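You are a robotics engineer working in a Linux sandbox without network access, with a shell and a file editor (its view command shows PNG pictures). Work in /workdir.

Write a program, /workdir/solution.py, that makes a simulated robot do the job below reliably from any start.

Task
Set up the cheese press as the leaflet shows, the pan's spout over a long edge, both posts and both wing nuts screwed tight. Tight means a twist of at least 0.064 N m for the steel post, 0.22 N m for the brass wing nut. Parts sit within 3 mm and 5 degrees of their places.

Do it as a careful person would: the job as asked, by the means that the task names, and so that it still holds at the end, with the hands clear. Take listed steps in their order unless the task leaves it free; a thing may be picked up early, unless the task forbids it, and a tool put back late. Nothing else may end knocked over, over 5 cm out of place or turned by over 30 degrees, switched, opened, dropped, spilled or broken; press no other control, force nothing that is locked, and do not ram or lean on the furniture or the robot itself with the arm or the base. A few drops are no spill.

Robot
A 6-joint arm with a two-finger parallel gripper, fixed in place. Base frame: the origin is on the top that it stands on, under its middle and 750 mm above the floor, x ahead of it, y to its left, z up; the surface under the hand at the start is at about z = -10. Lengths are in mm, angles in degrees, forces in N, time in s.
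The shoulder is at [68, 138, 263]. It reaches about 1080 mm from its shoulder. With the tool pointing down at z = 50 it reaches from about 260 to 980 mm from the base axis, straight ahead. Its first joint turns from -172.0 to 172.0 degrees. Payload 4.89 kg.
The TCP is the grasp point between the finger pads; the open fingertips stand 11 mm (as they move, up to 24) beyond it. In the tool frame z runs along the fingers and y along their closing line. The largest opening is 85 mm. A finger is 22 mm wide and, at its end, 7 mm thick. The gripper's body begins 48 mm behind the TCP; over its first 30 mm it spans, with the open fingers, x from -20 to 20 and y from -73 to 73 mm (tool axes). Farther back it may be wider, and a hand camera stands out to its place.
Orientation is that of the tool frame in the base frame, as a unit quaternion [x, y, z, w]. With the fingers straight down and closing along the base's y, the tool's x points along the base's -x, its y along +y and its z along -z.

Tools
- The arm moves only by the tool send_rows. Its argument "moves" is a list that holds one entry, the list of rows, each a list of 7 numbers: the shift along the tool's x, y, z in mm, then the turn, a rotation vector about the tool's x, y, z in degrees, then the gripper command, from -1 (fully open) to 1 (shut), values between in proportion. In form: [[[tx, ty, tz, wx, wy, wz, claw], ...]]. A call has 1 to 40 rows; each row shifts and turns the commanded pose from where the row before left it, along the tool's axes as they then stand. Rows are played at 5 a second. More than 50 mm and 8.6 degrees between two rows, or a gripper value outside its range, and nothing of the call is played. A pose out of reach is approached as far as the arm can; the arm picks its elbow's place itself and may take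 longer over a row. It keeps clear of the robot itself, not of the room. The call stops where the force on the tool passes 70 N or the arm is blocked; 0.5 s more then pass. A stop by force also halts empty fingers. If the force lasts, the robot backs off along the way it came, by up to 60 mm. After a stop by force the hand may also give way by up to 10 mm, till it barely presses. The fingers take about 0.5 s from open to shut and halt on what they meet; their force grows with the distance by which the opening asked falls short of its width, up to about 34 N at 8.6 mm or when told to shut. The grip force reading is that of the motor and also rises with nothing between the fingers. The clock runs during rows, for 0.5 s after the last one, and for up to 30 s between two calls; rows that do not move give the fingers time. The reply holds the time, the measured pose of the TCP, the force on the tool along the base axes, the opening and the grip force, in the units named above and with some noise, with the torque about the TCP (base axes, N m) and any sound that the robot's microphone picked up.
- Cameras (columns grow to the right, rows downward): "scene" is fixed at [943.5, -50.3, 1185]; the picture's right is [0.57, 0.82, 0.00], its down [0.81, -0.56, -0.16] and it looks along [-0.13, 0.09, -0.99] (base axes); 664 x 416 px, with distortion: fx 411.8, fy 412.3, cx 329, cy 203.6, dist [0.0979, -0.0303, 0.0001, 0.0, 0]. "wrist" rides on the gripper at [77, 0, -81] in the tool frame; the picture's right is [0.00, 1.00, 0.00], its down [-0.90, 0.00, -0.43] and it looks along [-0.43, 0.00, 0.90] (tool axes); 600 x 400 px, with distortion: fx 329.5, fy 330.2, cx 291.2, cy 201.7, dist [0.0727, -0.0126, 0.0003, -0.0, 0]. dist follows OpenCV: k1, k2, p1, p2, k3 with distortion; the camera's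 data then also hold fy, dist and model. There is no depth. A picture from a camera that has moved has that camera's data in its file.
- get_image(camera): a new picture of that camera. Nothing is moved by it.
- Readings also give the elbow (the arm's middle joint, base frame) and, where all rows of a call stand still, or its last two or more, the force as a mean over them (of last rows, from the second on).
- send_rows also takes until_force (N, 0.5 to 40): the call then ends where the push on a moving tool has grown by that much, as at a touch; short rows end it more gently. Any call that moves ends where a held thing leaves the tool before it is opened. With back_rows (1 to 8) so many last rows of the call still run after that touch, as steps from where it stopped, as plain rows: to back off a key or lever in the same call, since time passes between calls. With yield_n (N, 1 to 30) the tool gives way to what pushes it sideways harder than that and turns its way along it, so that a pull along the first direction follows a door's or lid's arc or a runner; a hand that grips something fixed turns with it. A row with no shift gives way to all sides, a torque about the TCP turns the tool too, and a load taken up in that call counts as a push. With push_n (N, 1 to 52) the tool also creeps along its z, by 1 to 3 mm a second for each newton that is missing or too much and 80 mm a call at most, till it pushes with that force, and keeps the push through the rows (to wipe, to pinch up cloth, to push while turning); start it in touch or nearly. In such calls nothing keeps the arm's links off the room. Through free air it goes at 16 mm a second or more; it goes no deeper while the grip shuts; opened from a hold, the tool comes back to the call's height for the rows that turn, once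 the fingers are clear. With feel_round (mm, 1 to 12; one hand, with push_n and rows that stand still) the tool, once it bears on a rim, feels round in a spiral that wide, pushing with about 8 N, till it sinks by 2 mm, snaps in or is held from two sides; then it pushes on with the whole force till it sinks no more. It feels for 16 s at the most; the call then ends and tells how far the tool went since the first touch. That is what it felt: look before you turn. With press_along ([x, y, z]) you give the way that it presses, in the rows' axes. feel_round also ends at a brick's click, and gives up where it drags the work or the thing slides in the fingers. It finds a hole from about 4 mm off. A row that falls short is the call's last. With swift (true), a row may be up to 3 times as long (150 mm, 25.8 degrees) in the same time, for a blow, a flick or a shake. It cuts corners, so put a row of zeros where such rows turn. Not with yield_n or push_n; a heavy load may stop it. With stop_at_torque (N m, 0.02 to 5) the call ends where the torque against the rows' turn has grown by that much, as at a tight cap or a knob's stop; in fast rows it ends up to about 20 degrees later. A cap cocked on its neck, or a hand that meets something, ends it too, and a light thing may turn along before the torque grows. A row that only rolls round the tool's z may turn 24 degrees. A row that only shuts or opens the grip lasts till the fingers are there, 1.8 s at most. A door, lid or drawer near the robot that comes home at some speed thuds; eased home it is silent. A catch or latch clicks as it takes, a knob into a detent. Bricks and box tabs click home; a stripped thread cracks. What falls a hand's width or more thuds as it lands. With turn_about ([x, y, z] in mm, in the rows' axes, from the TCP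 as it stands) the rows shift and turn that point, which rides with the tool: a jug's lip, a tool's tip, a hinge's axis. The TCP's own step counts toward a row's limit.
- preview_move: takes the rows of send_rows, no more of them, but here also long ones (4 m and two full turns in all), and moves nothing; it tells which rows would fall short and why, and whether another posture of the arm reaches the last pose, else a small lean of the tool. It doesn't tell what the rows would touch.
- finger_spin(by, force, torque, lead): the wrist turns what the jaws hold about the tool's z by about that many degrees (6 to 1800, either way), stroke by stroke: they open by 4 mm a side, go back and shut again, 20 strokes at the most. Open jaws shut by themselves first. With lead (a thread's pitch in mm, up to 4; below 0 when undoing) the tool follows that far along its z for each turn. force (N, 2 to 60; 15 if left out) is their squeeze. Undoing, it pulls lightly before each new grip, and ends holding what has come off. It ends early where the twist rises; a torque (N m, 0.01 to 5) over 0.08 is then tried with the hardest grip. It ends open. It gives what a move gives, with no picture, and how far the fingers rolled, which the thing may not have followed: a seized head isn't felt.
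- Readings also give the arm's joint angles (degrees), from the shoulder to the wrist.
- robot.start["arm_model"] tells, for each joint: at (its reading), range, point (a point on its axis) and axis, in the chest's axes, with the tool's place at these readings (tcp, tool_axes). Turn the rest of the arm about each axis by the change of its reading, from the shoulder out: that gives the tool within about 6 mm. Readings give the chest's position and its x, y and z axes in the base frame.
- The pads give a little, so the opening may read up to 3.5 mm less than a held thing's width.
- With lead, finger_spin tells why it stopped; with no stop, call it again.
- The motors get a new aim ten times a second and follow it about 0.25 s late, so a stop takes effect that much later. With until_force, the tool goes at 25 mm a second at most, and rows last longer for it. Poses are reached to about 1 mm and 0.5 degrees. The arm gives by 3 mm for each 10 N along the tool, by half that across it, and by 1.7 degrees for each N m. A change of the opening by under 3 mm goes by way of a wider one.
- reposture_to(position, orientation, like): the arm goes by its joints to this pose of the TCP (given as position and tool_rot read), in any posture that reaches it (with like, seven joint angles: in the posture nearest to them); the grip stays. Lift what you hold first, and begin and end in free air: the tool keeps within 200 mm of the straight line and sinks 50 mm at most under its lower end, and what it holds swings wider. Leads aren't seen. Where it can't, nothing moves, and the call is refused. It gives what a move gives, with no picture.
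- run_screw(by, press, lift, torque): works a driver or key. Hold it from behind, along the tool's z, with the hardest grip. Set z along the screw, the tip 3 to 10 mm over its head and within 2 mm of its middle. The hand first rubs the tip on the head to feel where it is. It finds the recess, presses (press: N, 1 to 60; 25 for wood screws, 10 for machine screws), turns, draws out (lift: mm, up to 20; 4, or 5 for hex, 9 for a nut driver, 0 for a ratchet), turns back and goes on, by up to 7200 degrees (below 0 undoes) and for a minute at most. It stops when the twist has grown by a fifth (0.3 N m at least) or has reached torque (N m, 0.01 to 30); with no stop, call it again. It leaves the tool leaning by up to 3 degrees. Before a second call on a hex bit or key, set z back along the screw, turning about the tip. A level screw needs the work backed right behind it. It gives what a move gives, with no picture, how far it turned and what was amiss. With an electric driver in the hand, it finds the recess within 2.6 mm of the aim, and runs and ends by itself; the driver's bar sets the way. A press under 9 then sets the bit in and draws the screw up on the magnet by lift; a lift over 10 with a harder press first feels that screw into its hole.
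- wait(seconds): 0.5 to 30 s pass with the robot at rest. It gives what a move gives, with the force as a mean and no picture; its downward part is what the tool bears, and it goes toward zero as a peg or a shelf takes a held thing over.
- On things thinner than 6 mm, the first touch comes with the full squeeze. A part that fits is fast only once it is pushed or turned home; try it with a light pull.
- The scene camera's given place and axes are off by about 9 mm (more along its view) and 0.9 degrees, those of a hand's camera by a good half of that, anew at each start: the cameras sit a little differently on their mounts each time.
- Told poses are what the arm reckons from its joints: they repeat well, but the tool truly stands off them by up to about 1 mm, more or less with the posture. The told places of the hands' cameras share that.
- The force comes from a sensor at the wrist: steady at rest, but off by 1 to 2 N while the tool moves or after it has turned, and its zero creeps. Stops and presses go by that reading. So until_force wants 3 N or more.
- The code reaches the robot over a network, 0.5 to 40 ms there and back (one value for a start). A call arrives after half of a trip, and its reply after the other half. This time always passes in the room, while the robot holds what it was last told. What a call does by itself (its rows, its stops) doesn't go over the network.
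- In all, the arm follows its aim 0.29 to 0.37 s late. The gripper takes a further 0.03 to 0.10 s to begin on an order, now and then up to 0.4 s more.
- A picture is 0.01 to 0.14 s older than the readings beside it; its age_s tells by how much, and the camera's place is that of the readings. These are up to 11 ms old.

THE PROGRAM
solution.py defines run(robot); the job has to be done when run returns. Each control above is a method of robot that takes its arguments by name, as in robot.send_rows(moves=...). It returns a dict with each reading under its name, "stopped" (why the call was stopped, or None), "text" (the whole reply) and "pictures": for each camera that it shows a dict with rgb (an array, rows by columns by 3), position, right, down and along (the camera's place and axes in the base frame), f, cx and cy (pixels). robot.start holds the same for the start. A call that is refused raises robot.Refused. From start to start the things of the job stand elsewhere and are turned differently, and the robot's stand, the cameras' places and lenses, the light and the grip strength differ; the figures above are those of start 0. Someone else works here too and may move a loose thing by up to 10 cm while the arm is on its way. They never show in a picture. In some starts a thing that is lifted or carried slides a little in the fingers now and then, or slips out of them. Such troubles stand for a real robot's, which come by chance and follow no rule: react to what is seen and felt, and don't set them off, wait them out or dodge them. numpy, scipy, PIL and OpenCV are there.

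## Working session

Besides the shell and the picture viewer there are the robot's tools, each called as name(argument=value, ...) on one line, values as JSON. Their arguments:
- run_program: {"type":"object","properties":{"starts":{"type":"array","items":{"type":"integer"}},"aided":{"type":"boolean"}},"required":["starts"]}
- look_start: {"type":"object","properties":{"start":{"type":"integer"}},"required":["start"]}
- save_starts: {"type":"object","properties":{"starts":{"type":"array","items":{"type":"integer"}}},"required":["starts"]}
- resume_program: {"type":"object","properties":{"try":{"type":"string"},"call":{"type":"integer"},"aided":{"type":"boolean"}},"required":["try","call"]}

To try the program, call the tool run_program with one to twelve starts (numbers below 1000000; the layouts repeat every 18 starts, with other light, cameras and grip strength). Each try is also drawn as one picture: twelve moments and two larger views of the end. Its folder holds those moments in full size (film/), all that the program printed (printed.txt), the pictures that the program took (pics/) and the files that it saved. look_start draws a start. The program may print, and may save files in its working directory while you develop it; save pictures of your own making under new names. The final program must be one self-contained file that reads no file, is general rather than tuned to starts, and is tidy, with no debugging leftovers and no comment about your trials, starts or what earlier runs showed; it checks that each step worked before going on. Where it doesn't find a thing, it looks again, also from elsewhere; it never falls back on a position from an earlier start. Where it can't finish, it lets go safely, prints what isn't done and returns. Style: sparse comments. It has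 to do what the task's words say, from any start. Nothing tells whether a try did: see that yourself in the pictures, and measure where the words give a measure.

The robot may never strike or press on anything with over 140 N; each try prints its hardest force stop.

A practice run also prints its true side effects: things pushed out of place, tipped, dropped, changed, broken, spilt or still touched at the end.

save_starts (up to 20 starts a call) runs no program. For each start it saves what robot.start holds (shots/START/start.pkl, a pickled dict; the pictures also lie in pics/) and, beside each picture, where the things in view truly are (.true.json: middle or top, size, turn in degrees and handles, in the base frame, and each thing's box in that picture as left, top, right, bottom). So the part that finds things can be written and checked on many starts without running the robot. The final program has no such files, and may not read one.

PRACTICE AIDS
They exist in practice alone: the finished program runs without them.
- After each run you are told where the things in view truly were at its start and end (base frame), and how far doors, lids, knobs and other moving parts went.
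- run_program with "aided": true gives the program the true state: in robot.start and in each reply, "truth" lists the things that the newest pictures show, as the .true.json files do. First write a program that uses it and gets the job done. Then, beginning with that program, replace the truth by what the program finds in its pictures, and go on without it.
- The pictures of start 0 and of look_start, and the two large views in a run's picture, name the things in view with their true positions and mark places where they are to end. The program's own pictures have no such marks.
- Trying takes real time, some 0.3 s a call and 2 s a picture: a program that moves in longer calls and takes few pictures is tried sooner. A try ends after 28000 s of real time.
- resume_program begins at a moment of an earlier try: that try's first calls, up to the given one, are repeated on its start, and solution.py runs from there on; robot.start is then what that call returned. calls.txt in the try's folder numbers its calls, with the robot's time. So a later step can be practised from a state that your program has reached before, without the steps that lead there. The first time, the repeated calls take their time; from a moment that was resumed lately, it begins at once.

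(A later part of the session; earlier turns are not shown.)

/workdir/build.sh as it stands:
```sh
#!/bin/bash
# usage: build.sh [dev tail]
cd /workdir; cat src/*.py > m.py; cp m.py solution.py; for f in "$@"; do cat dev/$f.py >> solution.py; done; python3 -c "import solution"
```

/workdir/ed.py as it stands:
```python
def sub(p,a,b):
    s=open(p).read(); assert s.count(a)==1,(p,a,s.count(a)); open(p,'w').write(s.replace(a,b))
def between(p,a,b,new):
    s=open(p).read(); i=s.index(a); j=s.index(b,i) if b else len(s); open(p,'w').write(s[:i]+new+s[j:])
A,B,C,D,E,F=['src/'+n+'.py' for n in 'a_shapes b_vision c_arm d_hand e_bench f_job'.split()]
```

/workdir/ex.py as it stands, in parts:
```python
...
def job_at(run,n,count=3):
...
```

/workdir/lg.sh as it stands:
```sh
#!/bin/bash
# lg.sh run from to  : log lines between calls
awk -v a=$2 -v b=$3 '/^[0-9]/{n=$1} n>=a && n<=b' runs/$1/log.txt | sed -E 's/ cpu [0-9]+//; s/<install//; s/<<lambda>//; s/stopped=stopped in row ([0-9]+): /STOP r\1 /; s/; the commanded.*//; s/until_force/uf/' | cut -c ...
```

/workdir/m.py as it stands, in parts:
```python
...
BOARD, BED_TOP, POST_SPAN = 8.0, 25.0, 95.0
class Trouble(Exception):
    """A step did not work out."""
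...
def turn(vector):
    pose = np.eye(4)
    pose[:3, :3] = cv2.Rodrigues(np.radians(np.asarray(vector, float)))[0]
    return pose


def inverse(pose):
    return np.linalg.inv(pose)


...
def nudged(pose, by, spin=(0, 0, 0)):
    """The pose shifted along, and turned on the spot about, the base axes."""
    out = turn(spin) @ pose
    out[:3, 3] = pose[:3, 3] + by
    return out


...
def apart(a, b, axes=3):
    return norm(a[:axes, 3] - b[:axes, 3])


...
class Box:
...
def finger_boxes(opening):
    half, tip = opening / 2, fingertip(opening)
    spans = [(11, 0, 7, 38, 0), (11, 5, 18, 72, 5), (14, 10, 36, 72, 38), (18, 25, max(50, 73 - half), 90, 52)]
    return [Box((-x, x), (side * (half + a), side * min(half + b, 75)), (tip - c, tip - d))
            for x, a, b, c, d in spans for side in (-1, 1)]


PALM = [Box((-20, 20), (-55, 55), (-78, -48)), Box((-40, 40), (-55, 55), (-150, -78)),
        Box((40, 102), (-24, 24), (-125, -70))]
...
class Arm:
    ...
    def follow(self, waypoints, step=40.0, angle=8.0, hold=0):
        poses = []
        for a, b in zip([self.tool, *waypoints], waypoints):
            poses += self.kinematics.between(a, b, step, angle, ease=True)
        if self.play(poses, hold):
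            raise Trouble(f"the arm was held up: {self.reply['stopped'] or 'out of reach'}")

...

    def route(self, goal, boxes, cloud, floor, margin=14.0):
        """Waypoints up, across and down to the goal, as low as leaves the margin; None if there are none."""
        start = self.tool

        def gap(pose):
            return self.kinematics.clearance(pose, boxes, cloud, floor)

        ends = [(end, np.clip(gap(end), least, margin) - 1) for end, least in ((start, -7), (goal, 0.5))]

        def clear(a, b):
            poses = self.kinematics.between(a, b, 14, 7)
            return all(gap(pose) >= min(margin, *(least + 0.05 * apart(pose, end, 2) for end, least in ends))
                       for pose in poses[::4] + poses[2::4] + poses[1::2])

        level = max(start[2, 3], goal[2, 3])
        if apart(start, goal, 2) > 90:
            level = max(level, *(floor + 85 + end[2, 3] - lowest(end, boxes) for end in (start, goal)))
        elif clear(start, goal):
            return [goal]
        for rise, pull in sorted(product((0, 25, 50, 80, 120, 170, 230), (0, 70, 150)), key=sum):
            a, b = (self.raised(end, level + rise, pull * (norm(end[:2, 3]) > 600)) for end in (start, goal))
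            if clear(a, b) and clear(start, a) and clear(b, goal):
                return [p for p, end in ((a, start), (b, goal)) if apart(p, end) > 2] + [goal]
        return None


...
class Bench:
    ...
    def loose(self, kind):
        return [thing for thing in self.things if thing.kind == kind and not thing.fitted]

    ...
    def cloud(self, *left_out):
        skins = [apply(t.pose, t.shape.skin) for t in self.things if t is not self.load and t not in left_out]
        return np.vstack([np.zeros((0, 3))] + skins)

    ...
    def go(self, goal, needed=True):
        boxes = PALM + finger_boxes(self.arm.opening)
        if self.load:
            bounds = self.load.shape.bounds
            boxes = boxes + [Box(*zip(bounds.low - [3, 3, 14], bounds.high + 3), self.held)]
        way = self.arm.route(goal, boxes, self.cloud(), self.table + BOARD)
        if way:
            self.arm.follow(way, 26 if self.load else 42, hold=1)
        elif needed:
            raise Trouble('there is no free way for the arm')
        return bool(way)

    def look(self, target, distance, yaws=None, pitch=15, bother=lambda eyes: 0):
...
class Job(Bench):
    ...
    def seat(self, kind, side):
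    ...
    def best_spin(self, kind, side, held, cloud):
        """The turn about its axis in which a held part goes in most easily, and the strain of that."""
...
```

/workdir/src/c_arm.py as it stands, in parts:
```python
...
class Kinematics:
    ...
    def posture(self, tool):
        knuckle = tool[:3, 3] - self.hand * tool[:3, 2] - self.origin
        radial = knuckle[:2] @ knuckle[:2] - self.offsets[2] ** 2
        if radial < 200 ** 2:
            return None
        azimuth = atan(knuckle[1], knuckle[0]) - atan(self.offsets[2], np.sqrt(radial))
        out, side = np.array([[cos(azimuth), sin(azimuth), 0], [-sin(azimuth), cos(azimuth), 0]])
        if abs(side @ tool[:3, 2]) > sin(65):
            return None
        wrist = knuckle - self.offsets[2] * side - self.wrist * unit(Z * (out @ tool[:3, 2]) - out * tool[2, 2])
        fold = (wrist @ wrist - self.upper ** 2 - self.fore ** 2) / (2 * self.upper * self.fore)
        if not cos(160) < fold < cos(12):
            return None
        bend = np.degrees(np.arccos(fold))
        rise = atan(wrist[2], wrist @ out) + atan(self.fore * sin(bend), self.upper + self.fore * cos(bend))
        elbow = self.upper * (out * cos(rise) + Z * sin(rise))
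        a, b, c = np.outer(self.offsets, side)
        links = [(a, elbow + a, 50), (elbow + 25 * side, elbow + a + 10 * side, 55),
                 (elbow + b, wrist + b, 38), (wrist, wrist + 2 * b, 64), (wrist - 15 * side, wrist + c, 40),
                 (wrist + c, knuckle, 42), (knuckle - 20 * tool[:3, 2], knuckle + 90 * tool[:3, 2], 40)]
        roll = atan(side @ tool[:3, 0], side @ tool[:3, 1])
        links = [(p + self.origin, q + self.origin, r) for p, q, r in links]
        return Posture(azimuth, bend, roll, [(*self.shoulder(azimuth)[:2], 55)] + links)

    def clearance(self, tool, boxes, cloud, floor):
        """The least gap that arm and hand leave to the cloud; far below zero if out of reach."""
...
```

```bash
cd /workdir && python3 - <<'EOF'
from ed import *
sub(C,"(elbow + b, wrist + b, 38), (wrist, wrist + 2 * b, 64)","(elbow + b, wrist + b, 41), (wrist, wrist + 2 * b, 61)")
EOF
./build.sh log full; (python3 t.py 0 1 2 3 4 5 6 7 8 > /tmp/t_new1.txt & python3 t.py 9 10 11 12 13 14 15 16 17 > /tmp/t_new2.txt; wait; cat /tmp/t_new?.txt)
```

```text
0 leaflet [0. 0.] 0 10 spring[l0 b86 r-40 g21 c2] spring[l0 b88 r134 g19 c2] yoke[l14 b66 r-79 g30 c4] 27
1 leaflet [20. 20.] -24 10 post[l21 b43 r4 g30 c0] pan[l7 b152 r-2 g30 c4] spring[l0 b82 r140 g17 c1] washer[l21 b26 r-10 g18 c1] washer[l35 b30 r-23 g26 c1] nut[l7 b34 r-31 g30 c0] 25
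2 leaflet [0. 0.] 0 11 yoke[l7 b69 r-81 g22 c5] 31
3 leaflet [0. 0.] 0 11 bar[l0 b55 r-84 g22 c7] spring[l0 b88 r89 g13 c1] yoke[l14 b66 r-79 g30 c5] 29
4 leaflet [0. 0.] 0 11 bar[l0 b55 r-84 g21 c7] spring[l0 b88 r89 g22 c1] yoke[l7 b69 r-81 g23 c5] 29
5 leaflet [0. 0.] 0 11 spring[l0 b88 r89 g16 c1] yoke[l14 b66 r-79 g30 c5] 29
6 leaflet [0. 0.] 0 12 spring[l0 b88 r89 g14 c1] yoke[l14 b66 r-79 g30 c5] 30
7 leaflet [0. 0.] 0 10 post[l21 b43 r4 g30 c0] pan[l7 b154 r2 g30 c4] spring[l0 b70 r8 g22 c2] spring[l0 b82 r140 g20 c1] washer[l28 b33 r-33 g25 c0] washer[l35 b30 r-23 g25 c1] nut[l7 b35 r-31 g30 c0] 25
8 leaflet [0. 0.] 0 10 post[l21 b43 r4 g30 c0] pan[l7 b148 r0 g30 c4] spring[l0 b70 r-6 g14 c1] spring[l0 b82 r140 g18 c1] washer[l21 b21 r-33 g15 c0] washer[l35 b25 r-35 g20 c0] nut[l7 b34 r-31 g29 c0] 24
9 leaflet [0. 0.] -24 11 post[l21 b43 r4 g30 c0] pan[l7 b148 r1 g30 c4] spring[l0 b70 r8 g21 c2] spring[l0 b82 r140 g21 c1] washer[l28 b33 r-33 g23 c0] washer[l35 b30 r-23 g24 c1] nut[l7 b34 r-31 g30 c0] 25
10 leaflet [0. 0.] 0 11 bar[l0 b52 r97 g22 c7] spring[l0 b88 r59 g16 c1] 29
11 leaflet [0. 0.] 0 10 post[l21 b43 r4 g30 c0] pan[l7 b148 r0 g30 c4] spring[l0 b82 r140 g20 c1] spring[l7 b63 r22 g27 c0] washer[l28 b27 r-45 g13 c0] washer[l35 b25 r-35 g15 c0] nut[l0 b53 r-33 g23 c0] nut[l7 b34 r-31 g30 c0] 25
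12 leaflet [0. 0.] -12 11 post[l14 b32 r-11 g30 c1] pan[l7 b147 r-4 g30 c4] spring[l0 b82 r140 g17 c1] washer[l28 b37 r-10 g20 c0] washer[l35 b32 r-12 g26 c1] nut[l7 b35 r-31 g26 c0] 27
13 leaflet [0. 0.] -8 11 post[l21 b43 r4 g30 c0] pan[l7 b153 r3 g30 c4] spring[l0 b70 r8 g19 c2] spring[l0 b82 r155 g17 c2] washer[l28 b37 r-10 g20 c0] washer[l35 b32 r-12 g26 c1] nut[l7 b35 r-31 g30 c0] 27
14 leaflet [0. 0.] -8 11 post[l21 b43 r4 g30 c0] pan[l7 b152 r2 g30 c4] spring[l7 b63 r7 g22 c1] spring[l0 b82 r110 g17 c1] yoke[l0 b56 r-39 g21 c4] washer[l35 b27 r-57 g17 c1] washer[l35 b25 r-35 g10 c0] nut[l7 b43 r-32 g30 c0] nut[l7 b34 r-31 g25 c0] 25
15 leaflet [0. 0.] 0 10 post[l21 b43 r4 g30 c0] pan[l7 b151 r0 g30 c4] spring[l0 b70 r8 g22 c2] washer[l21 b26 r-10 g16 c0] washer[l35 b30 r-23 g26 c1] nut[l7 b35 r-31 g30 c0] 25
16 leaflet [0. 0.] 0 12 bar[l0 b55 r-84 g23 c7] spring[l0 b88 r89 g20 c1] yoke[l14 b66 r-79 g30 c5] 31
17 leaflet [ 0. 10.] -24 10 post[l21 b43 r4 g30 c0] pan[l7 b152 r0 g30 c4] spring[l0 b70 r8 g21 c2] spring[l0 b82 r140 g17 c1] washer[l28 b33 r-33 g22 c0] washer[l35 b30 r-23 g25 c1] nut[l7 b34 r-31 g30 c0] 24
```

```bash
cd /workdir && for s in 1 7 41 2 12 6; do echo == $s; cat runs/019_start$s/printed.txt | sed 's/fitting the //' | cut -c1-60 | tr '\n' ';'; echo; done
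```

```text
== 1
[60] post: TIPPED;[449] pusher: TIPPED;[525] spring: TIPPED;[549] spring: the fingers did not close on it;[602] spring: GAPDROP;[708] washer: GAPDROP;[723] washer: there is no way to grip it;[736] washer: there is no way to grip it;[749] washer: there is no way to grip it;[762] washer: there is no way to grip it;[775] washer: there is no way to grip it;[788] washer: there is no way to grip it;[801] washer: there is no way to grip it;[804] Stopped: washer failed;[804] Not done: washer, nut, nut, tightening the nuts cpu 50;
== 7
[35] post: TIPPED;[73] post: it left the fingers;[125] post: it is not where it was;[226] post: there is no way to grip it;[238] post: there is no way to grip it;[251] post: there is no way to grip it;[264] post: there is no way to grip it;[277] post: there is no way to grip it;[298] post: it left the fingers;[465] pusher: TIPPED;[542] spring: TIPPED;[564] spring: the fingers met something;[593] spring: there is no free way for the arm;[658] spring: the arm was held up: stopped in row 14: the fo;[684] spring: there is no free way for the arm;[709] spring: there is no free way for the arm;[734] spring: there is no free way for the arm;[759] spring: there is no free way for the arm;[837] washer: it left the fingers;[897] washer: GAPDROP;[940] washer: the fingers met something;[964] washer: the fingers met something;[982] washer: the fingers met something;[1000] washer: the fingers met something;[1019] washer: the fingers met something;[1037] washer: the fingers met something;[1055] washer: the fingers met something;[1056] Stopped: washer failed;[1056] Not done: washer, nut, nut, tightening the nuts cpu 1;
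== 41
[56] post: TIPPED;[417] post: it would not go in;[440] post: the fingers met something;[459] post: the fingers met something;[477] post: the fingers met something;[496] post: the fingers met something;[514] post: the fingers met something;[534] post: the fingers met something;[552] post: the fingers met something;[555] Stopped: post failed;[555] Not done: post, pan, mold, follower, pusher, bar, spri;
== 2
[30] post: TIPPED;[174] post: it is not where it was;[358] pusher: TIPPED;[435] spring: TIPPED;[498] spring: GAPDROP;[519] spring: there is no way to grip it;[560] spring: the fingers did not close on it;[575] spring: there is no way to grip it;[588] spring: there is no way to grip it;[645] spring: there is no way to grip it;[664] spring: there is no way to grip it;[682] spring: the fingers did not close on it;[685] Stopped: spring failed;[685] Not done: spring, yoke, washer, washer, nut, nut, tigh;
== 12
[42] post: TIPPED;[339] post: it would not go in;[515] pusher: TIPPED;[799] pusher: it would not go in;[827] pusher: it left the fingers;[902] spring: TIPPED;[956] spring: GAPDROP;[976] spring: the fingers met something;[1217] spring: it would not go in;[1287] yoke: it left the fingers;[1361] washer: GAPDROP;[1382] washer: the fingers met something;[1402] washer: the fingers met something;[1476] nut: GAPDROP;[1809] done cpu 588;
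== 6
[30] post: TIPPED;[281] pan: it is not where it was;[378] pusher: TIPPED;[402] pusher: it left the fingers;[639] pusher: it would not go in;[878] pusher: it would not go in;[1117] pusher: it would not go in;[1356] pusher: it would not go in;[1595] pusher: it would not go in;[1840] pusher: it would not go in;[1847] Stopped: pusher failed;[1847] Not done: pusher, bar, spring, spring, yoke, washer, ;
```

```bash
cd /workdir && cat > fb.py <<'EOF'
from ex import *
for pic,pos,side in((589,[753.8,180.5,70.8],-1),(680,[761.3,181.0,69.7],1)):
    j,vs=job_at('019_start7',pic,1)
    T=vs[-1].carrier.copy(); T[:3,3]=pos
    th=min(j.loose('spring'),key=lambda t:apart(t.pose,T))
    j.load=th; j.held=inverse(nudged(T,-Z*30))@th.pose
    j.arm.reply=dict(position=pos,tool_rot=Rotation.from_matrix(T[:3,:3]).as_quat(),opening=20)
    st,spin=j.best_spin('spring',side,j.held,j.cloud()); goal=nudged(j.seat('spring',side)@turn(Z*spin)@inverse(j.held),Z*98)
    b=th.shape.bounds; hand=PALM+finger_boxes(20); load=[Box(*zip(b.low-[3,3,14],b.high+3),j.held)]
    K=j.kinematics; c=j.cloud()
    print(st,spin,K.posture(goal)[:3],j.arm.route(goal,hand+load,c,8) is not None)
    print([ (round(K.clearance(nudged(T,Z*z),hand,c,8)),round(K.clearance(nudged(T,Z*z),load,c,8))) for z in range(0,240,20)])
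    print([ round(K.clearance(nudged(goal,Z*z),hand+load,c,8)) for z in range(0,240,20)])
EOF
python3 fb.py
```

```text
1.2635362429191228 120 (np.float64(-10.024165597739788), np.float64(125.9265812065428), np.float64(17.842704780091815)) False
[(22, 12), (17, 24), (16, 27), (11, 22), (9, 22), (18, 22), (30, 23), (30, 30), (30, 30), (30, 30), (30, 30), (30, 30)]
[16, 30, 30, 30, 30, 30, 30, 30, 30, 30, 30, 30]
0.5863656096438757 300 (np.float64(-8.143026250175481), np.float64(65.70532389671281), np.float64(34.018579173853446)) False
[(22, 18), (12, 24), (12, 30), (15, 30), (24, 30), (30, 30), (30, 30), (30, 30), (30, 30), (30, 30), (30, 30), (30, 30)]
[16, 30, 30, 30, 30, 30, 30, 30, 30, 30, 30, 30]
```

```bash
cd /workdir && python3 - <<'EOF'
from ed import *
sub(E,"""        way = self.arm.route(goal, boxes, self.cloud(), self.table + BOARD)
        if way:
            self.arm.follow(way, 26 if self.load else 42, hold=1)
        elif needed:
            raise Trouble('there is no free way for the arm')
        return bool(way)
""","""        for margin, step in [(14, 26 if self.load else 42), (7, 10)][:1 + needed]:
            way = self.arm.route(goal, boxes, self.cloud(), self.table + BOARD, margin)
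            if way:
                self.arm.follow(way, step, hold=1)
                return True
        if needed:
            raise Trouble('there is no free way for the arm')
        return False
""")
sub(D,"floor, margin=14.0)","floor, margin)")
EOF
./build.sh log full
```

```text
(no output)
```

run_program(starts=[108,109,110,111,112,113,114,115,116,117,118,119])

```text
start 108: the program ran to its end; ended at 1399 s after 730 calls; force stops 0; side effects: none; picture: runs/020_start108/film.png
truly, at the start (base frame, mm): marble press bed middle [710.0, -43.0, 9.0], turned 95.0 degrees; drip pan middle [821.0, -488.0, 8.0], turned 95.0 degrees; cheese mold middle [813.0, -257.0, 33.0], turned 95.0 degrees; follower disc middle [716.0, -349.0, 15.0], turned 95.0 degrees; pusher block middle [848.0, -363.0, 21.0], turned 95.0 degrees; maple press bar middle [868.0, 230.0, 14.0], turned 90.0 degrees; coil spring middle [745.0, 130.0, 14.0], turned 90.0 degrees; coil spring middle [745.0, 185.0, 14.0], turned 90.0 degrees; walnut yoke middle [804.0, 230.0, 12.0], turned 90.0 degrees; brass washer middle [866.0, 393.0, 8.0], turned 90.0 degrees; brass washer middle [806.0, 393.0, 8.0], turned 90.0 degrees; steel post middle [678.0, 310.0, 91.0], turned 90.0 degrees; brass wing nut middle [745.0, 255.0, 9.0], turned 90.0 degrees; steel post middle [678.0, 390.0, 91.0], turned 90.0 degrees; brass wing nut middle [745.0, 340.0, 9.0], turned 90.0 degrees; cheese press leaflet middle [361.0, -150.0, 123.0], turned 90.0 degrees
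truly, at the end (base frame, mm): marble press bed middle [709.0, -42.0, 9.0], turned 95.0 degrees; drip pan middle [721.0, -42.0, 25.0], turned 95.0 degrees; cheese mold middle [710.0, -43.0, 54.0], turned 70.0 degrees; follower disc middle [710.0, -43.0, 77.0], turned 130.0 degrees; pusher block middle [710.0, -42.0, 93.0], turned 131.0 degrees; maple press bar middle [710.0, -42.0, 123.0], turned -85.0 degrees; walnut yoke middle [708.0, -43.0, 169.0], turned -85.0 degrees; brass washer middle [701.0, 52.0, 177.0], turned 31.0 degrees; brass washer middle [718.0, -138.0, 178.0], turned 39.0 degrees; steel post middle [718.0, -137.0, 108.0], turned 65.0 degrees; brass wing nut middle [701.0, 52.0, 191.0], turned -96.0 degrees; steel post middle [701.0, 52.0, 108.0], turned 65.0 degrees; brass wing nut middle [718.0, -137.0, 191.0], turned -52.0 degrees
[730] done cpu 129

start 109: the program ran to its end; ended at 1428 s after 710 calls; force stops 0; side effects: none; picture: runs/020_start109/film.png
truly, at the start (base frame, mm): marble press bed middle [622.0, 95.0, 19.0], turned 42.0 degrees; drip pan middle [348.0, -269.0, 18.0], turned 45.0 degrees; cheese mold middle [522.0, -117.0, 43.0], turned 45.0 degrees; follower disc middle [389.0, -100.0, 25.0], turned 45.0 degrees; pusher block middle [462.0, -211.0, 31.0], turned 45.0 degrees; maple press bar middle [918.0, 185.0, 24.0], turned 45.0 degrees; coil spring middle [760.0, 202.0, 24.0], turned 45.0 degrees; coil spring middle [799.0, 240.0, 24.0], turned 45.0 degrees; walnut yoke middle [873.0, 231.0, 22.0], turned 45.0 degrees; brass washer middle [1032.0, 302.0, 18.0], turned 45.0 degrees; brass washer middle [989.0, 344.0, 18.0], turned 45.0 degrees; steel post middle [840.0, 376.0, 101.0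], turned 45.0 degrees; brass wing nut middle [849.0, 290.0, 19.0], turned 45.0 degrees; steel post middle [897.0, 433.0, 101.0], turned 45.0 degrees; brass wing nut middle [909.0, 350.0, 19.0], turned 45.0 degrees; cheese press leaflet middle [329.0, 294.0, 133.0], turned 59.0 degrees
truly, at the end (base frame, mm): marble press bed middle [622.0, 94.0, 19.0], turned 42.0 degrees; drip pan middle [629.0, 86.0, 35.0], turned 42.0 degrees; cheese mold middle [622.0, 94.0, 64.0], turned 86.0 degrees; follower disc middle [621.0, 95.0, 87.0], turned 56.0 degrees; pusher block middle [621.0, 94.0, 103.0], turned 57.0 degrees; maple press bar middle [621.0, 94.0, 133.0], turned 42.0 degrees; walnut yoke middle [622.0, 94.0, 179.0], turned 42.0 degrees; brass washer middle [692.0, 158.0, 187.0], turned -31.0 degrees; brass washer middle [551.0, 31.0, 188.0], turned -31.0 degrees; steel post middle [551.0, 31.0, 118.0], turned -3.0 degrees; brass wing nut middle [551.0, 31.0, 201.0], turned -73.0 degrees; steel post middle [692.0, 158.0, 118.0], turned -33.0 degrees; brass wing nut middle [692.0, 158.0, 201.0], turned -168.0 degrees
[710] done cpu 195

start 110: the program ran to its end; ended at 1350 s after 686 calls; force stops 0; side effects: none; picture: runs/020_start110/film.png
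truly, at the start (base frame, mm): marble press bed middle [735.0, -50.0, 9.0], turned 90.0 degrees; drip pan middle [802.0, -496.0, 8.0], turned 93.0 degrees; cheese mold middle [803.0, -266.0, 33.0], turned 93.0 degrees; follower disc middle [702.0, -354.0, 15.0], turned 93.0 degrees; pusher block middle [834.0, -372.0, 21.0], turned 93.0 degrees; maple press bar middle [868.0, 230.0, 14.0], turned 90.0 degrees; coil spring middle [745.0, 130.0, 14.0], turned 90.0 degrees; coil spring middle [745.0, 185.0, 14.0], turned 90.0 degrees; walnut yoke middle [804.0, 230.0, 12.0], turned 90.0 degrees; brass washer middle [866.0, 393.0, 8.0], turned 90.0 degrees; brass washer middle [806.0, 393.0, 8.0], turned 90.0 degrees; steel post middle [678.0, 310.0, 91.0], turned 90.0 degrees; brass wing nut middle [745.0, 255.0, 9.0], turned 90.0 degrees; steel post middle [678.0, 390.0, 91.0], turned 90.0 degrees; brass wing nut middle [745.0, 340.0, 9.0], turned 90.0 degrees; curd board middle [760.0, -391.0, -6.0], turned 93.0 degrees
truly, at the end (base frame, mm): marble press bed middle [734.0, -50.0, 9.0], turned 90.0 degrees; drip pan middle [745.0, -50.0, 25.0], turned 90.0 degrees; cheese mold middle [733.0, -49.0, 54.0], turned 65.0 degrees; follower disc middle [733.0, -50.0, 77.0], turned 124.0 degrees; pusher block middle [733.0, -50.0, 93.0], turned 124.0 degrees; maple press bar middle [734.0, -49.0, 123.0], turned -90.0 degrees; walnut yoke middle [733.0, -50.0, 169.0], turned -90.0 degrees; brass washer middle [733.0, 45.0, 177.0], turned 27.0 degrees; brass washer middle [734.0, -145.0, 178.0], turned 28.0 degrees; steel post middle [735.0, -145.0, 108.0], turned 60.0 degrees; brass wing nut middle [734.0, 45.0, 191.0], turned -179.0 degrees; steel post middle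 [734.0, 45.0, 108.0], turned 60.0 degrees; brass wing nut middle [735.0, -145.0, 191.0], turned -32.0 degrees
[686] done cpu 124

start 111: the program ran to its end; ended at 1528 s after 823 calls; force stops 0; side effects: none; picture: runs/020_start111/film.png
truly, at the start (base frame, mm): marble press bed middle [733.0, -39.0, 9.0], turned 88.0 degrees; drip pan middle [815.0, -486.0, 8.0], turned 99.0 degrees; cheese mold middle [793.0, -256.0, 33.0], turned 99.0 degrees; follower disc middle [702.0, -354.0, 15.0], turned 99.0 degrees; pusher block middle [834.0, -359.0, 21.0], turned 99.0 degrees; maple press bar middle [868.0, 230.0, 14.0], turned 90.0 degrees; coil spring middle [745.0, 130.0, 14.0], turned 90.0 degrees; coil spring middle [745.0, 185.0, 14.0], turned 90.0 degrees; walnut yoke middle [804.0, 230.0, 12.0], turned 90.0 degrees; brass washer middle [866.0, 393.0, 8.0], turned 90.0 degrees; brass washer middle [806.0, 393.0, 8.0], turned 90.0 degrees; steel post middle [678.0, 310.0, 91.0], turned 90.0 degrees; brass wing nut middle [745.0, 255.0, 9.0], turned 90.0 degrees; steel post middle [678.0, 390.0, 91.0], turned 90.0 degrees; brass wing nut middle [745.0, 340.0, 9.0], turned 90.0 degrees; cheese press leaflet middle [408.0, -147.0, 123.0], turned 105.0 degrees
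truly, at the end (base frame, mm): marble press bed middle [732.0, -38.0, 9.0], turned 88.0 degrees; drip pan middle [744.0, -39.0, 25.0], turned 88.0 degrees; cheese mold middle [732.0, -40.0, 53.0], turned 66.0 degrees; follower disc middle [732.0, -39.0, 77.0], turned 127.0 degrees; pusher block middle [732.0, -39.0, 92.0], turned 132.0 degrees; maple press bar middle [732.0, -39.0, 123.0], turned -92.0 degrees; walnut yoke middle [732.0, -37.0, 169.0], turned -92.0 degrees; brass washer middle [735.0, 57.0, 177.0], turned 24.0 degrees; brass washer middle [728.0, -133.0, 178.0], turned 26.0 degrees; steel post middle [729.0, -133.0, 108.0], turned 58.0 degrees; brass wing nut middle [736.0, 57.0, 190.0], turned 121.0 degrees; steel post middle [736.0, 57.0, 108.0], turned 58.0 degrees; brass wing nut middle [729.0, -133.0, 191.0], turned -4.0 degrees
[732] tightening the nuts: a nut is not down on its washer
[823] done cpu 142

start 112: the program ran to its end; ended at 1566 s after 765 calls; force stops 0; side effects: none; picture: runs/020_start112/film.png
truly, at the start (base frame, mm): marble press bed middle [746.0, -48.0, 9.0], turned 91.0 degrees; drip pan middle [796.0, -501.0, 8.0], turned 83.0 degrees; cheese mold middle [839.0, -275.0, 33.0], turned 83.0 degrees; follower disc middle [724.0, -342.0, 15.0], turned 83.0 degrees; pusher block middle [850.0, -385.0, 21.0], turned 83.0 degrees; maple press bar middle [868.0, 230.0, 14.0], turned 90.0 degrees; coil spring middle [745.0, 130.0, 14.0], turned 90.0 degrees; coil spring middle [745.0, 185.0, 14.0], turned 90.0 degrees; walnut yoke middle [804.0, 230.0, 12.0], turned 90.0 degrees; brass washer middle [866.0, 393.0, 8.0], turned 90.0 degrees; brass washer middle [806.0, 393.0, 8.0], turned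 90.0 degrees; steel post middle [678.0, 310.0, 91.0], turned 90.0 degrees; brass wing nut middle [745.0, 255.0, 9.0], turned 90.0 degrees; steel post middle [678.0, 390.0, 91.0], turned 90.0 degrees; brass wing nut middle [745.0, 340.0, 9.0], turned 90.0 degrees; gingham napkin middle [291.0, 347.0, 10.0], its own corners [[385.0, 295.0, -9.0], [348.0, 393.0, -9.0], [285.0, 472.0, -9.0], [173.0, 292.0, -8.0]], 23% lying open
truly, at the end (base frame, mm): marble press bed middle [745.0, -48.0, 9.0], turned 91.0 degrees; drip pan middle [756.0, -48.0, 25.0], turned 91.0 degrees; cheese mold middle [745.0, -48.0, 53.0], turned 57.0 degrees; follower disc middle [744.0, -48.0, 77.0], turned 113.0 degrees; pusher block middle [744.0, -48.0, 92.0], turned 113.0 degrees; maple press bar middle [745.0, -49.0, 123.0], turned -89.0 degrees; walnut yoke middle [744.0, -48.0, 169.0], turned -89.0 degrees; brass washer middle [743.0, 47.0, 177.0], turned 28.0 degrees; brass washer middle [747.0, -143.0, 178.0], turned 29.0 degrees; steel post middle [747.0, -143.0, 108.0], turned 61.0 degrees; brass wing nut middle [744.0, 47.0, 190.0], turned 65.0 degrees; steel post middle [744.0, 47.0, 108.0], turned 61.0 degrees; brass wing nut middle [747.0, -143.0, 191.0], turned 1.0 degrees
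[422] fitting the nut: it left the fingers
[443] fitting the nut: the fingers did not close on it
[765] done cpu 209

start 113: the program ran to its end; ended at 1806 s after 594 calls; force stops 0; side effects: press block on the floor; picture: runs/020_start113/film.png
truly, at the start (base frame, mm): marble press bed middle [719.0, -43.0, 9.0], turned 87.0 degrees; drip pan middle [802.0, -499.0, 8.0], turned 94.0 degrees; cheese mold middle [801.0, -268.0, 33.0], turned 94.0 degrees; follower disc middle [702.0, -357.0, 15.0], turned 94.0 degrees; pusher block middle [833.0, -375.0, 21.0], turned 94.0 degrees; maple press bar middle [868.0, 230.0, 14.0], turned 90.0 degrees; coil spring middle [745.0, 130.0, 14.0], turned 90.0 degrees; coil spring middle [745.0, 185.0, 14.0], turned 90.0 degrees; walnut yoke middle [804.0, 230.0, 12.0], turned 90.0 degrees; brass washer middle [866.0, 393.0, 8.0], turned 90.0 degrees; brass washer middle [806.0, 393.0, 8.0], turned 90.0 degrees; steel post middle [678.0, 310.0, 91.0], turned 90.0 degrees; brass wing nut middle [745.0, 255.0, 9.0], turned 90.0 degrees; steel post middle [678.0, 390.0, 91.0], turned 90.0 degrees; brass wing nut middle [745.0, 340.0, 9.0], turned 90.0 degrees; press parts board middle [773.0, 265.0, 0.0], turned 90.0 degrees
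truly, at the end (base frame, mm): marble press bed middle [719.0, -43.0, 9.0], turned 88.0 degrees; drip pan middle [731.0, -43.0, 25.0], turned 87.0 degrees; cheese mold middle [719.0, -43.0, 54.0], turned 62.0 degrees; follower disc middle [719.0, -43.0, 78.0], turned 121.0 degrees; maple press bar middle [868.0, 230.0, 14.0], turned 90.0 degrees; coil spring middle [745.0, 130.0, 14.0], turned 90.0 degrees; coil spring middle [745.0, 185.0, 14.0], turned 90.0 degrees; walnut yoke middle [804.0, 230.0, 12.0], turned 90.0 degrees; brass washer middle [866.0, 393.0, 8.0], turned 90.0 degrees; brass washer middle [806.0, 393.0, 8.0], turned 90.0 degrees; steel post middle [715.0, -138.0, 108.0], turned 57.0 degrees; brass wing nut middle [745.0, 255.0, 9.0], turned 90.0 degrees; steel post middle [723.0, 52.0, 108.0], turned 57.0 degrees; brass wing nut middle [745.0, 340.0, 9.0], turned 90.0 degrees; cheese press leaflet middle [413.0, -170.0, 123.0], turned 104.0 degrees; curd board middle [759.0, -393.0, -6.0], turned 94.0 degrees
[229] fitting the pusher: it left the fingers
[594] Stopped: not found: pusher
[594] Not done: pusher, bar, spring, spring, yoke, washer, washer, nut, nut, tightening the nuts cpu 642

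start 114: the program ran to its end; ended at 1339 s after 675 calls; force stops 0; side effects: none; picture: runs/020_start114/film.png
truly, at the start (base frame, mm): marble press bed middle [733.0, -40.0, 9.0], turned 91.0 degrees; drip pan middle [797.0, -496.0, 8.0], turned 86.0 degrees; cheese mold middle [825.0, -267.0, 33.0], turned 86.0 degrees; follower disc middle [715.0, -342.0, 15.0], turned 86.0 degrees; pusher block middle [843.0, -377.0, 21.0], turned 86.0 degrees; maple press bar middle [868.0, 230.0, 14.0], turned 90.0 degrees; coil spring middle [745.0, 130.0, 14.0], turned 90.0 degrees; coil spring middle [745.0, 185.0, 14.0], turned 90.0 degrees; walnut yoke middle [804.0, 230.0, 12.0], turned 90.0 degrees; brass washer middle [866.0, 393.0, 8.0], turned 90.0 degrees; brass washer middle [806.0, 393.0, 8.0], turned 90.0 degrees; steel post middle [678.0, 310.0, 91.0], turned 90.0 degrees; brass wing nut middle [745.0, 255.0, 9.0], turned 90.0 degrees; steel post middle [678.0, 390.0, 91.0], turned 90.0 degrees; brass wing nut middle [745.0, 340.0, 9.0], turned 90.0 degrees; cheese press leaflet middle [367.0, 28.0, 123.0], turned 93.0 degrees
truly, at the end (base frame, mm): marble press bed middle [732.0, -40.0, 9.0], turned 92.0 degrees; drip pan middle [743.0, -41.0, 25.0], turned 91.0 degrees; cheese mold middle [731.0, -41.0, 53.0], turned 59.0 degrees; follower disc middle [732.0, -41.0, 77.0], turned 118.0 degrees; pusher block middle [732.0, -41.0, 93.0], turned 150.0 degrees; maple press bar middle [732.0, -41.0, 123.0], turned -89.0 degrees; walnut yoke middle [732.0, -41.0, 169.0], turned -89.0 degrees; brass washer middle [729.0, 55.0, 177.0], turned 29.0 degrees; brass washer middle [734.0, -135.0, 178.0], turned 29.0 degrees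; steel post middle [735.0, -135.0, 108.0], turned 61.0 degrees; brass wing nut middle [730.0, 55.0, 191.0], turned -106.0 degrees; steel post middle [730.0, 55.0, 108.0], turned 62.0 degrees; brass wing nut middle [735.0, -135.0, 191.0], turned -56.0 degrees
[220] fitting the pusher: it is not where it was
[675] done cpu 148

start 115: the program ran to its end; ended at 4697 s after 3846 calls; force stops 0; side effects: none; picture: runs/020_start115/film.png
truly, at the start (base frame, mm): marble press bed middle [631.0, 83.0, 19.0], turned 46.0 degrees; drip pan middle [337.0, -269.0, 18.0], turned 39.0 degrees; cheese mold middle [523.0, -133.0, 43.0], turned 39.0 degrees; follower disc middle [393.0, -104.0, 25.0], turned 39.0 degrees; pusher block middle [455.0, -221.0, 31.0], turned 39.0 degrees; maple press bar middle [918.0, 185.0, 24.0], turned 45.0 degrees; coil spring middle [760.0, 202.0, 24.0], turned 45.0 degrees; coil spring middle [799.0, 240.0, 24.0], turned 45.0 degrees; walnut yoke middle [873.0, 231.0, 22.0], turned 45.0 degrees; brass washer middle [1032.0, 302.0, 18.0], turned 45.0 degrees; brass washer middle [989.0, 344.0, 18.0], turned 45.0 degrees; steel post middle [840.0, 376.0, 101.0], turned 45.0 degrees; brass wing nut middle [849.0, 290.0, 19.0], turned 45.0 degrees; steel post middle [897.0, 433.0, 101.0], turned 45.0 degrees; brass wing nut middle [909.0, 350.0, 19.0], turned 45.0 degrees; cheese press leaflet middle [408.0, 378.0, 133.0], turned 33.0 degrees
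truly, at the end (base frame, mm): marble press bed middle [631.0, 83.0, 19.0], turned 45.0 degrees; drip pan middle [637.0, 73.0, 34.0], turned 46.0 degrees; cheese mold middle [628.0, 81.0, 63.0], turned 85.0 degrees; follower disc middle [629.0, 82.0, 86.0], turned 54.0 degrees; pusher block middle [629.0, 81.0, 102.0], turned 55.0 degrees; maple press bar middle [630.0, 83.0, 132.0], turned 45.0 degrees; walnut yoke middle [631.0, 84.0, 178.0], turned 45.0 degrees; brass washer middle [698.0, 152.0, 184.0], turned -30.0 degrees; brass washer middle [564.0, 17.0, 188.0], turned 11.0 degrees; steel post middle [564.0, 16.0, 118.0], turned 0.0 degrees; brass wing nut middle [564.0, 16.0, 202.0], turned 69.0 degrees; steel post middle [697.0, 151.0, 118.0], turned -28.0 degrees; brass wing nut middle [698.0, 151.0, 198.0], turned 176.0 degrees
[200] fitting the follower: it is stuck
[3812] tightening the nuts: the nut does not come tight
[3828] tightening the nuts: the nut does not come tight
[3842] tightening the nuts: the nut does not come tight
[3846] Stopped: tightening the nuts failed
[3846] Not done: tightening the nuts cpu 173

start 116: the program ran to its end; ended at 1645 s after 868 calls; force stops 0; side effects: none; picture: runs/020_start116/film.png
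truly, at the start (base frame, mm): marble press bed middle [649.0, 66.0, 19.0], turned 48.0 degrees; drip pan middle [370.0, -277.0, 18.0], turned 47.0 degrees; cheese mold middle [536.0, -118.0, 43.0], turned 47.0 degrees; follower disc middle [403.0, -107.0, 25.0], turned 47.0 degrees; pusher block middle [481.0, -214.0, 31.0], turned 47.0 degrees; maple press bar middle [918.0, 185.0, 24.0], turned 45.0 degrees; coil spring middle [760.0, 202.0, 24.0], turned 45.0 degrees; coil spring middle [799.0, 240.0, 24.0], turned 45.0 degrees; walnut yoke middle [873.0, 231.0, 22.0], turned 45.0 degrees; brass washer middle [1032.0, 302.0, 18.0], turned 45.0 degrees; brass washer middle [989.0, 344.0, 18.0], turned 45.0 degrees; steel post middle [840.0, 376.0, 101.0], turned 45.0 degrees; brass wing nut middle [849.0, 290.0, 19.0], turned 45.0 degrees; steel post middle [897.0, 433.0, 101.0], turned 45.0 degrees; brass wing nut middle [909.0, 350.0, 19.0], turned 45.0 degrees; curd board middle [416.0, -173.0, 4.0], turned 47.0 degrees
truly, at the end (base frame, mm): marble press bed middle [648.0, 67.0, 19.0], turned 48.0 degrees; drip pan middle [640.0, 74.0, 35.0], turned -132.0 degrees; cheese mold middle [649.0, 66.0, 63.0], turned 154.0 degrees; follower disc middle [648.0, 67.0, 87.0], turned 65.0 degrees; pusher block middle [648.0, 67.0, 102.0], turned 65.0 degrees; maple press bar middle [647.0, 67.0, 133.0], turned 48.0 degrees; walnut yoke middle [647.0, 67.0, 179.0], turned 48.0 degrees; brass washer middle [711.0, 138.0, 187.0], turned -27.0 degrees; brass washer middle [584.0, -3.0, 188.0], turned -27.0 degrees; steel post middle [585.0, -4.0, 118.0], turned 5.0 degrees; brass wing nut middle [585.0, -4.0, 201.0], turned -41.0 degrees; steel post middle [711.0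, 138.0, 118.0], turned -27.0 degrees; brass wing nut middle [711.0, 138.0, 200.0], turned -171.0 degrees
[512] fitting the nut: it left the fingers
[535] fitting the nut: it left the fingers
[868] done cpu 219

start 117: the program ran to its end; ended at 1502 s after 737 calls; force stops 0; side effects: none; picture: runs/020_start117/film.png
truly, at the start (base frame, mm): marble press bed middle [632.0, 78.0, 19.0], turned 47.0 degrees; drip pan middle [368.0, -280.0, 18.0], turned 44.0 degrees; cheese mold middle [543.0, -129.0, 43.0], turned 44.0 degrees; follower disc middle [411.0, -111.0, 25.0], turned 44.0 degrees; pusher block middle [482.0, -223.0, 31.0], turned 44.0 degrees; maple press bar middle [918.0, 185.0, 24.0], turned 45.0 degrees; coil spring middle [760.0, 201.0, 24.0], turned 45.0 degrees; coil spring middle [799.0, 240.0, 24.0], turned 45.0 degrees; walnut yoke middle [873.0, 230.0, 22.0], turned 45.0 degrees; brass washer middle [1032.0, 302.0, 18.0], turned 45.0 degrees; brass washer middle [989.0, 344.0, 18.0], turned 45.0 degrees; steel post middle [840.0, 376.0, 101.0], turned 45.0 degrees; brass wing nut middle [849.0, 290.0, 19.0], turned 45.0 degrees; steel post middle [897.0, 433.0, 101.0], turned 45.0 degrees; brass wing nut middle [909.0, 350.0, 19.0], turned 45.0 degrees; cheese press leaflet middle [351.0, 306.0, 133.0], turned 55.0 degrees
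truly, at the end (base frame, mm): marble press bed middle [632.0, 79.0, 19.0], turned 47.0 degrees; drip pan middle [640.0, 71.0, 35.0], turned 47.0 degrees; cheese mold middle [631.0, 79.0, 63.0], turned 90.0 degrees; follower disc middle [631.0, 80.0, 87.0], turned 61.0 degrees; pusher block middle [632.0, 79.0, 103.0], turned 61.0 degrees; maple press bar middle [631.0, 79.0, 133.0], turned 47.0 degrees; coil spring middle [697.0, 148.0, 157.0], turned 152.0 degrees; coil spring middle [566.0, 9.0, 157.0], turned 2.0 degrees; walnut yoke middle [632.0, 79.0, 179.0], turned 47.0 degrees; brass washer middle [696.0, 149.0, 187.0], turned -27.0 degrees; brass washer middle [567.0, 10.0, 188.0], turned -29.0 degrees; steel post middle [567.0, 9.0, 118.0], turned 2.0 degrees; brass wing nut middle [567.0, 9.0, 201.0], turned -43.0 degrees; steel post middle [697.0, 148.0, 118.0], turned -28.0 degrees; brass wing nut middle [697.0, 148.0, 200.0], turned 118.0 degrees
[737] done cpu 195

start 118: the program ran to its end; ended at 1702 s after 787 calls; force stops 0; side effects: none; picture: runs/020_start118/film.png
truly, at the start (base frame, mm): marble press bed middle [783.0, -38.0, 9.0], turned 91.0 degrees; drip pan middle [805.0, -482.0, 8.0], turned 92.0 degrees; cheese mold middle [811.0, -252.0, 33.0], turned 92.0 degrees; follower disc middle [709.0, -337.0, 15.0], turned 92.0 degrees; pusher block middle [839.0, -359.0, 21.0], turned 92.0 degrees; maple press bar middle [868.0, 230.0, 14.0], turned 90.0 degrees; coil spring middle [745.0, 130.0, 14.0], turned 90.0 degrees; coil spring middle [745.0, 185.0, 14.0], turned 90.0 degrees; walnut yoke middle [804.0, 230.0, 12.0], turned 90.0 degrees; brass washer middle [866.0, 393.0, 8.0], turned 90.0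 degrees; brass washer middle [806.0, 393.0, 8.0], turned 90.0 degrees; steel post middle [678.0, 310.0, 91.0], turned 90.0 degrees; brass wing nut middle [745.0, 255.0, 9.0], turned 90.0 degrees; steel post middle [678.0, 390.0, 91.0], turned 90.0 degrees; brass wing nut middle [745.0, 340.0, 9.0], turned 90.0 degrees; gingham napkin middle [291.0, 347.0, 10.0], its own corners [[385.0, 295.0, -9.0], [348.0, 394.0, -9.0], [285.0, 472.0, -9.0], [173.0, 292.0, -8.0]], 23% lying open
truly, at the end (base frame, mm): marble press bed middle [783.0, -38.0, 9.0], turned 91.0 degrees; drip pan middle [794.0, -39.0, 25.0], turned 91.0 degrees; cheese mold middle [784.0, -38.0, 53.0], turned 65.0 degrees; follower disc middle [783.0, -39.0, 77.0], turned 121.0 degrees; pusher block middle [782.0, -39.0, 93.0], turned 123.0 degrees; maple press bar middle [782.0, -38.0, 123.0], turned 91.0 degrees; walnut yoke middle [782.0, -38.0, 169.0], turned -89.0 degrees; brass washer middle [780.0, 57.0, 177.0], turned 28.0 degrees; brass washer middle [784.0, -133.0, 178.0], turned 28.0 degrees; steel post middle [784.0, -133.0, 108.0], turned 70.0 degrees; brass wing nut middle [781.0, 57.0, 190.0], turned 163.0 degrees; steel post middle [781.0, 57.0, 108.0], turned 61.0 degrees; brass wing nut middle [784.0, -133.0, 191.0], turned -4.0 degrees
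[28] fitting the post: it left the fingers
[324] fitting the spring: it left the fingers
[351] fitting the spring: it left the fingers
[498] fitting the nut: it left the fingers
[787] done cpu 278

start 119: the program ran to its end; ended at 1480 s after 750 calls; force stops 0; side effects: none; picture: runs/020_start119/film.png
truly, at the start (base frame, mm): marble press bed middle [656.0, 57.0, 19.0], turned 48.0 degrees; drip pan middle [370.0, -276.0, 18.0], turned 46.0 degrees; cheese mold middle [539.0, -120.0, 43.0], turned 46.0 degrees; follower disc middle [407.0, -106.0, 25.0], turned 46.0 degrees; pusher block middle [482.0, -215.0, 31.0], turned 46.0 degrees; maple press bar middle [918.0, 185.0, 24.0], turned 45.0 degrees; coil spring middle [760.0, 202.0, 24.0], turned 45.0 degrees; coil spring middle [799.0, 240.0, 24.0], turned 45.0 degrees; walnut yoke middle [873.0, 231.0, 22.0], turned 45.0 degrees; brass washer middle [1032.0, 302.0, 18.0], turned 45.0 degrees; brass washer middle [989.0, 344.0, 18.0], turned 45.0 degrees; steel post middle [840.0, 376.0, 101.0], turned 45.0 degrees; brass wing nut middle [849.0, 290.0, 19.0], turned 45.0 degrees; steel post middle [897.0, 433.0, 101.0], turned 45.0 degrees; brass wing nut middle [909.0, 350.0, 19.0], turned 45.0 degrees; cheese press leaflet middle [314.0, 309.0, 133.0], turned 29.0 degrees
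truly, at the end (base frame, mm): marble press bed middle [656.0, 57.0, 19.0], turned 47.0 degrees; drip pan middle [664.0, 49.0, 35.0], turned 47.0 degrees; cheese mold middle [656.0, 57.0, 64.0], turned 154.0 degrees; follower disc middle [655.0, 57.0, 87.0], turned 64.0 degrees; pusher block middle [655.0, 57.0, 103.0], turned 64.0 degrees; maple press bar middle [655.0, 58.0, 133.0], turned 47.0 degrees; walnut yoke middle [655.0, 57.0, 179.0], turned 47.0 degrees; brass washer middle [719.0, 128.0, 187.0], turned -29.0 degrees; brass washer middle [591.0, -12.0, 188.0], turned -59.0 degrees; steel post middle [592.0, -13.0, 118.0], turned -3.0 degrees; brass wing nut middle [592.0, -13.0, 201.0], turned -43.0 degrees; steel post middle [720.0, 127.0, 118.0], turned -28.0 degrees; brass wing nut middle [720.0, 127.0, 201.0], turned -178.0 degrees
[269] fitting the spring: the fingers did not close on it
[750] done cpu 195
```

```bash
cd /workdir; ./lg.sh 020_start113 218 240; echo; ./lg.sh 020_start115 190 215; grep -n "aim_wings" runs/020_start115/log.txt | wc -l
```

```text
218 513.8 follow<go<look [701.4 -54.3 229.7] F [3.8 -1.1 1.1] tz 0.02 o 85.3 j6 -48.5 
219 PIC wrist look<inspect
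  ## track_bed False 0.67/0.49 d [-0.4  0.2] 0.19 
  ## inspect follower 0.52/0.65 off [-1.  -0.5 -0.4]  True 
  ## choose pusher 0 at [ 832.5 -375.2   -1.3] lean 0 [-34.9  47.3  -4.9] in 0 w 47.6 c 0
220 516.7 grip<pick [701.4 -54.3 229.7] F [4.05 -1.24 1.17] tz 0.02 o 66.4 j6 -48.5 
221 521.2 follow<go<look [829.3 -379.6 139.9] F [6.5 -1.3 2.1] tz 0.08 o 66.4 j6 -96.4 
222 PIC wrist look<pick
  ## pinpoint pusher 0.77/1.00 [ 832.9 -375.3   -1.3] 
223 525.1 follow<go<pick [833.0 -375.4 97.1] F [-1.1 -0.2 -0.6] tz 0.0 o 66.4 j6 -5.1 
224 PIC wrist pick
  ## pinpoint pusher 0.78/1.00 [ 833.  -375.1   -1.3] 
225 528.0 probe<pick uf=7 [833.1 -375.7 48.4] F [0.2 -0.5 0.4] tz 0.0 o 66.4 j6 -4.8 
226 529.3 probe<pick uf=7 [832.9 -374.8 41.3] F [-1.0 -0.1 0.4] tz 0.01 o 66.4 j6 -4.7 
227 531.1 grip<take<pick [832.9 -374.9 41.4] F [-0.75 -0.31 0.16] tz 0.01 o 48.1 j6 -4.7 
228 533.3 probe<lift<pick uf=20 [833.4 -374.8 71.5] F [0.1 0.9 -1.2] tz -0.03 o 48.1 j6 -4.7 
229 538.9 follow<go<place [737.8 -105.2 288.1] F [3.2 -0.7 0.1] tz -0.01 o 0.0 j6 -12.5 STOP r26 the held thing left the tool
  !! fitting the pusher: it left the fingers
230 540.2 grip<release<let_go [739.3 -109.6 287.7] F [1.91 -0.17 0.48] tz -0.02 o 57.7 j6 -12.5 heard=thud
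231 541.1 grip<let_go<retry [739.3 -109.6 287.7] F [1.83 -0.06 0.5] tz -0.02 o 57.7 j6 -12.5 
232 543.2 follow<go<look [734.6 -47.1 359.9] F [1.3 0.5 -0.7] tz 0.03 o 57.7 j6 -0.5 
233 PIC wrist look<retry<assemble
  ## track_bed False 0.60/0.71 d [-0.5  0. ] 0.20 
234 544.5 grip<find_missing [734.5 -47.2 359.8] F [1.3 0.35 -0.61] tz 0.03 o 85.3 j6 -0.5 
235 547.8 follow<go<look [663.0 -105.1 286.7] F [2.6 -0.5 0.9] tz -0.02 o 85.3 j6 -23.4 
236 PIC wrist look<views_around<seek
237 551.5 follow<go<look [718.4 -178.3 286.1] F [8.7 -1.4 2.1] tz 0.08 o 85.3 j6 -102.9 
238 PIC wrist look<views_around<seek
  ## locate pusher views 2 0.26/1.00 t19 -; 0.24/1.00 t1 -; 0.22/0.79 t1 -; 0.20/1.00 t20 -
239 566.4 follow<go<look [700.4 -65.9 221.7] F [9.2 -1.4 2.7] tz 0.11 o 85.3 j6 -95.1 
240 PIC wrist look<views_around<examine

190 423.6 follow<go<look [604.1 84.0 230.3] F [-0.1 0.8 -0.6] tz -0.03 o 85.3 j6 -5.6 
191 PIC wrist look<inspect
  ## track_bed False 0.73/0.52 d [-0.1 -0. ] 0.07 
  ## inspect mold 0.73/1.00 off [-0.1  0.5  0.5]  True 
  ## choose follower 0 at [ 392.6 -104.1    7.9] lean 0 [-40.  148.7   5. ] in 0 w 25.8 c 2
192 426.3 grip<pick [604.0 84.1 230.2] F [-0.18 0.91 -0.54] tz -0.02 o 44.0 j6 -5.5 
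193 430.6 follow<go<look [382.7 -114.0 163.7] F [-0.7 -1.2 -0.7] tz -0.06 o 44.0 j6 -91.3 
194 PIC wrist look<pick
  ## pinpoint follower 0.67/1.00 [ 393.4 -103.8    7.9] 
195 434.3 follow<go<pick [393.1 -103.5 99.2] F [0.4 2.7 0.4] tz 0.07 o 44.0 j6 5.1 
196 PIC wrist pick
  ## pinpoint follower 0.68/0.96 [ 393.2 -104.1    7.9] 
197 437.2 probe<pick uf=7 [393.7 -104.5 50.6] F [-0.1 0.3 0.0] tz -0.01 o 44.0 j6 5.4 
198 438.4 probe<pick uf=7 [393.0 -104.2 45.0] F [0.1 -0.1 0.2] tz 0.02 o 44.0 j6 4.8 
199 440.4 grip<take<pick [393.1 -104.3 45.3] F [-0.33 0.19 3.73] tz 0.0 o 25.7 j6 4.8 
200 441.1 probe<lift<pick uf=20 [393.3 -104.4 45.1] F [0.3 0.0 0.2] tz -0.02 o 25.7 j6 4.8 STOP r1 the force on the tool changed by as much as was aske
  !! fitting the follower: it is stuck
201 443.7 probe<lift<put_back uf=20 [393.3 -104.3 75.7] F [-0.2 -0.1 -1.1] tz 0.0 o 25.7 j6 4.8 
202 444.7 follow<go<put_back [393.3 -104.5 75.4] F [0.0 -0.1 -1.2] tz 0.0 o 25.7 j6 5.0 
203 448.6 probe<put_back<let_go uf=4 [393.1 -104.1 45.3] F [-0.1 0.3 1.2] tz 0.0 o 25.7 j6 5.1 STOP r17 the force on the tool changed by as much as was ask
204 449.6 grip<release<let_go [393.1 -104.1 45.3] F [0.21 0.2 0.25] tz 0.01 o 35.6 j6 5.1 
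205 451.6 follow<withdraw<let_go [393.6 -104.0 113.5] F [0.4 0.2 -0.4] tz 0.02 o 35.6 j6 5.2 
206 456.4 follow<go<look [643.2 72.5 367.9] F [0.3 -1.1 0.8] tz 0.03 o 35.6 j6 34.3 
207 PIC wrist look<retry<assemble
  ## track_bed False 0.59/0.72 d [-0.2 -0. ] 0.12 
208 457.8 grip<find_missing [643.1 72.3 368.0] F [0.53 -0.63 0.9] tz 0.05 o 84.8 j6 34.2 
209 461.6 follow<go<look [339.5 -51.1 296.6] F [0.1 -0.1 0.2] tz 0.01 o 84.8 j6 7.2 
210 PIC wrist look<views_around<seek
211 465.3 follow<go<look [327.7 -140.9 295.5] F [-0.8 -3.3 -0.7] tz -0.06 o 84.8 j6 -88.4 
212 PIC wrist look<views_around<seek
  ## locate follower views 2 0.63/1.00 t2 -; 0.25/0.64 t25 -; 0.23/0.79 t23 -; 0.21/0.86 t22 -
213 478.1 follow<go<look [379.5 -110.8 163.7] F [-0.6 -4.0 -0.3] tz -0.06 o 84.8 j6 -76.6 
214 PIC wrist look<views_around<examine
215 481.8 follow<go<look [396.0 -117.8 163.1] F [-1.7 -7.1 -0.6] tz -0.22 o 84.8 j6 -148.8 
53
```

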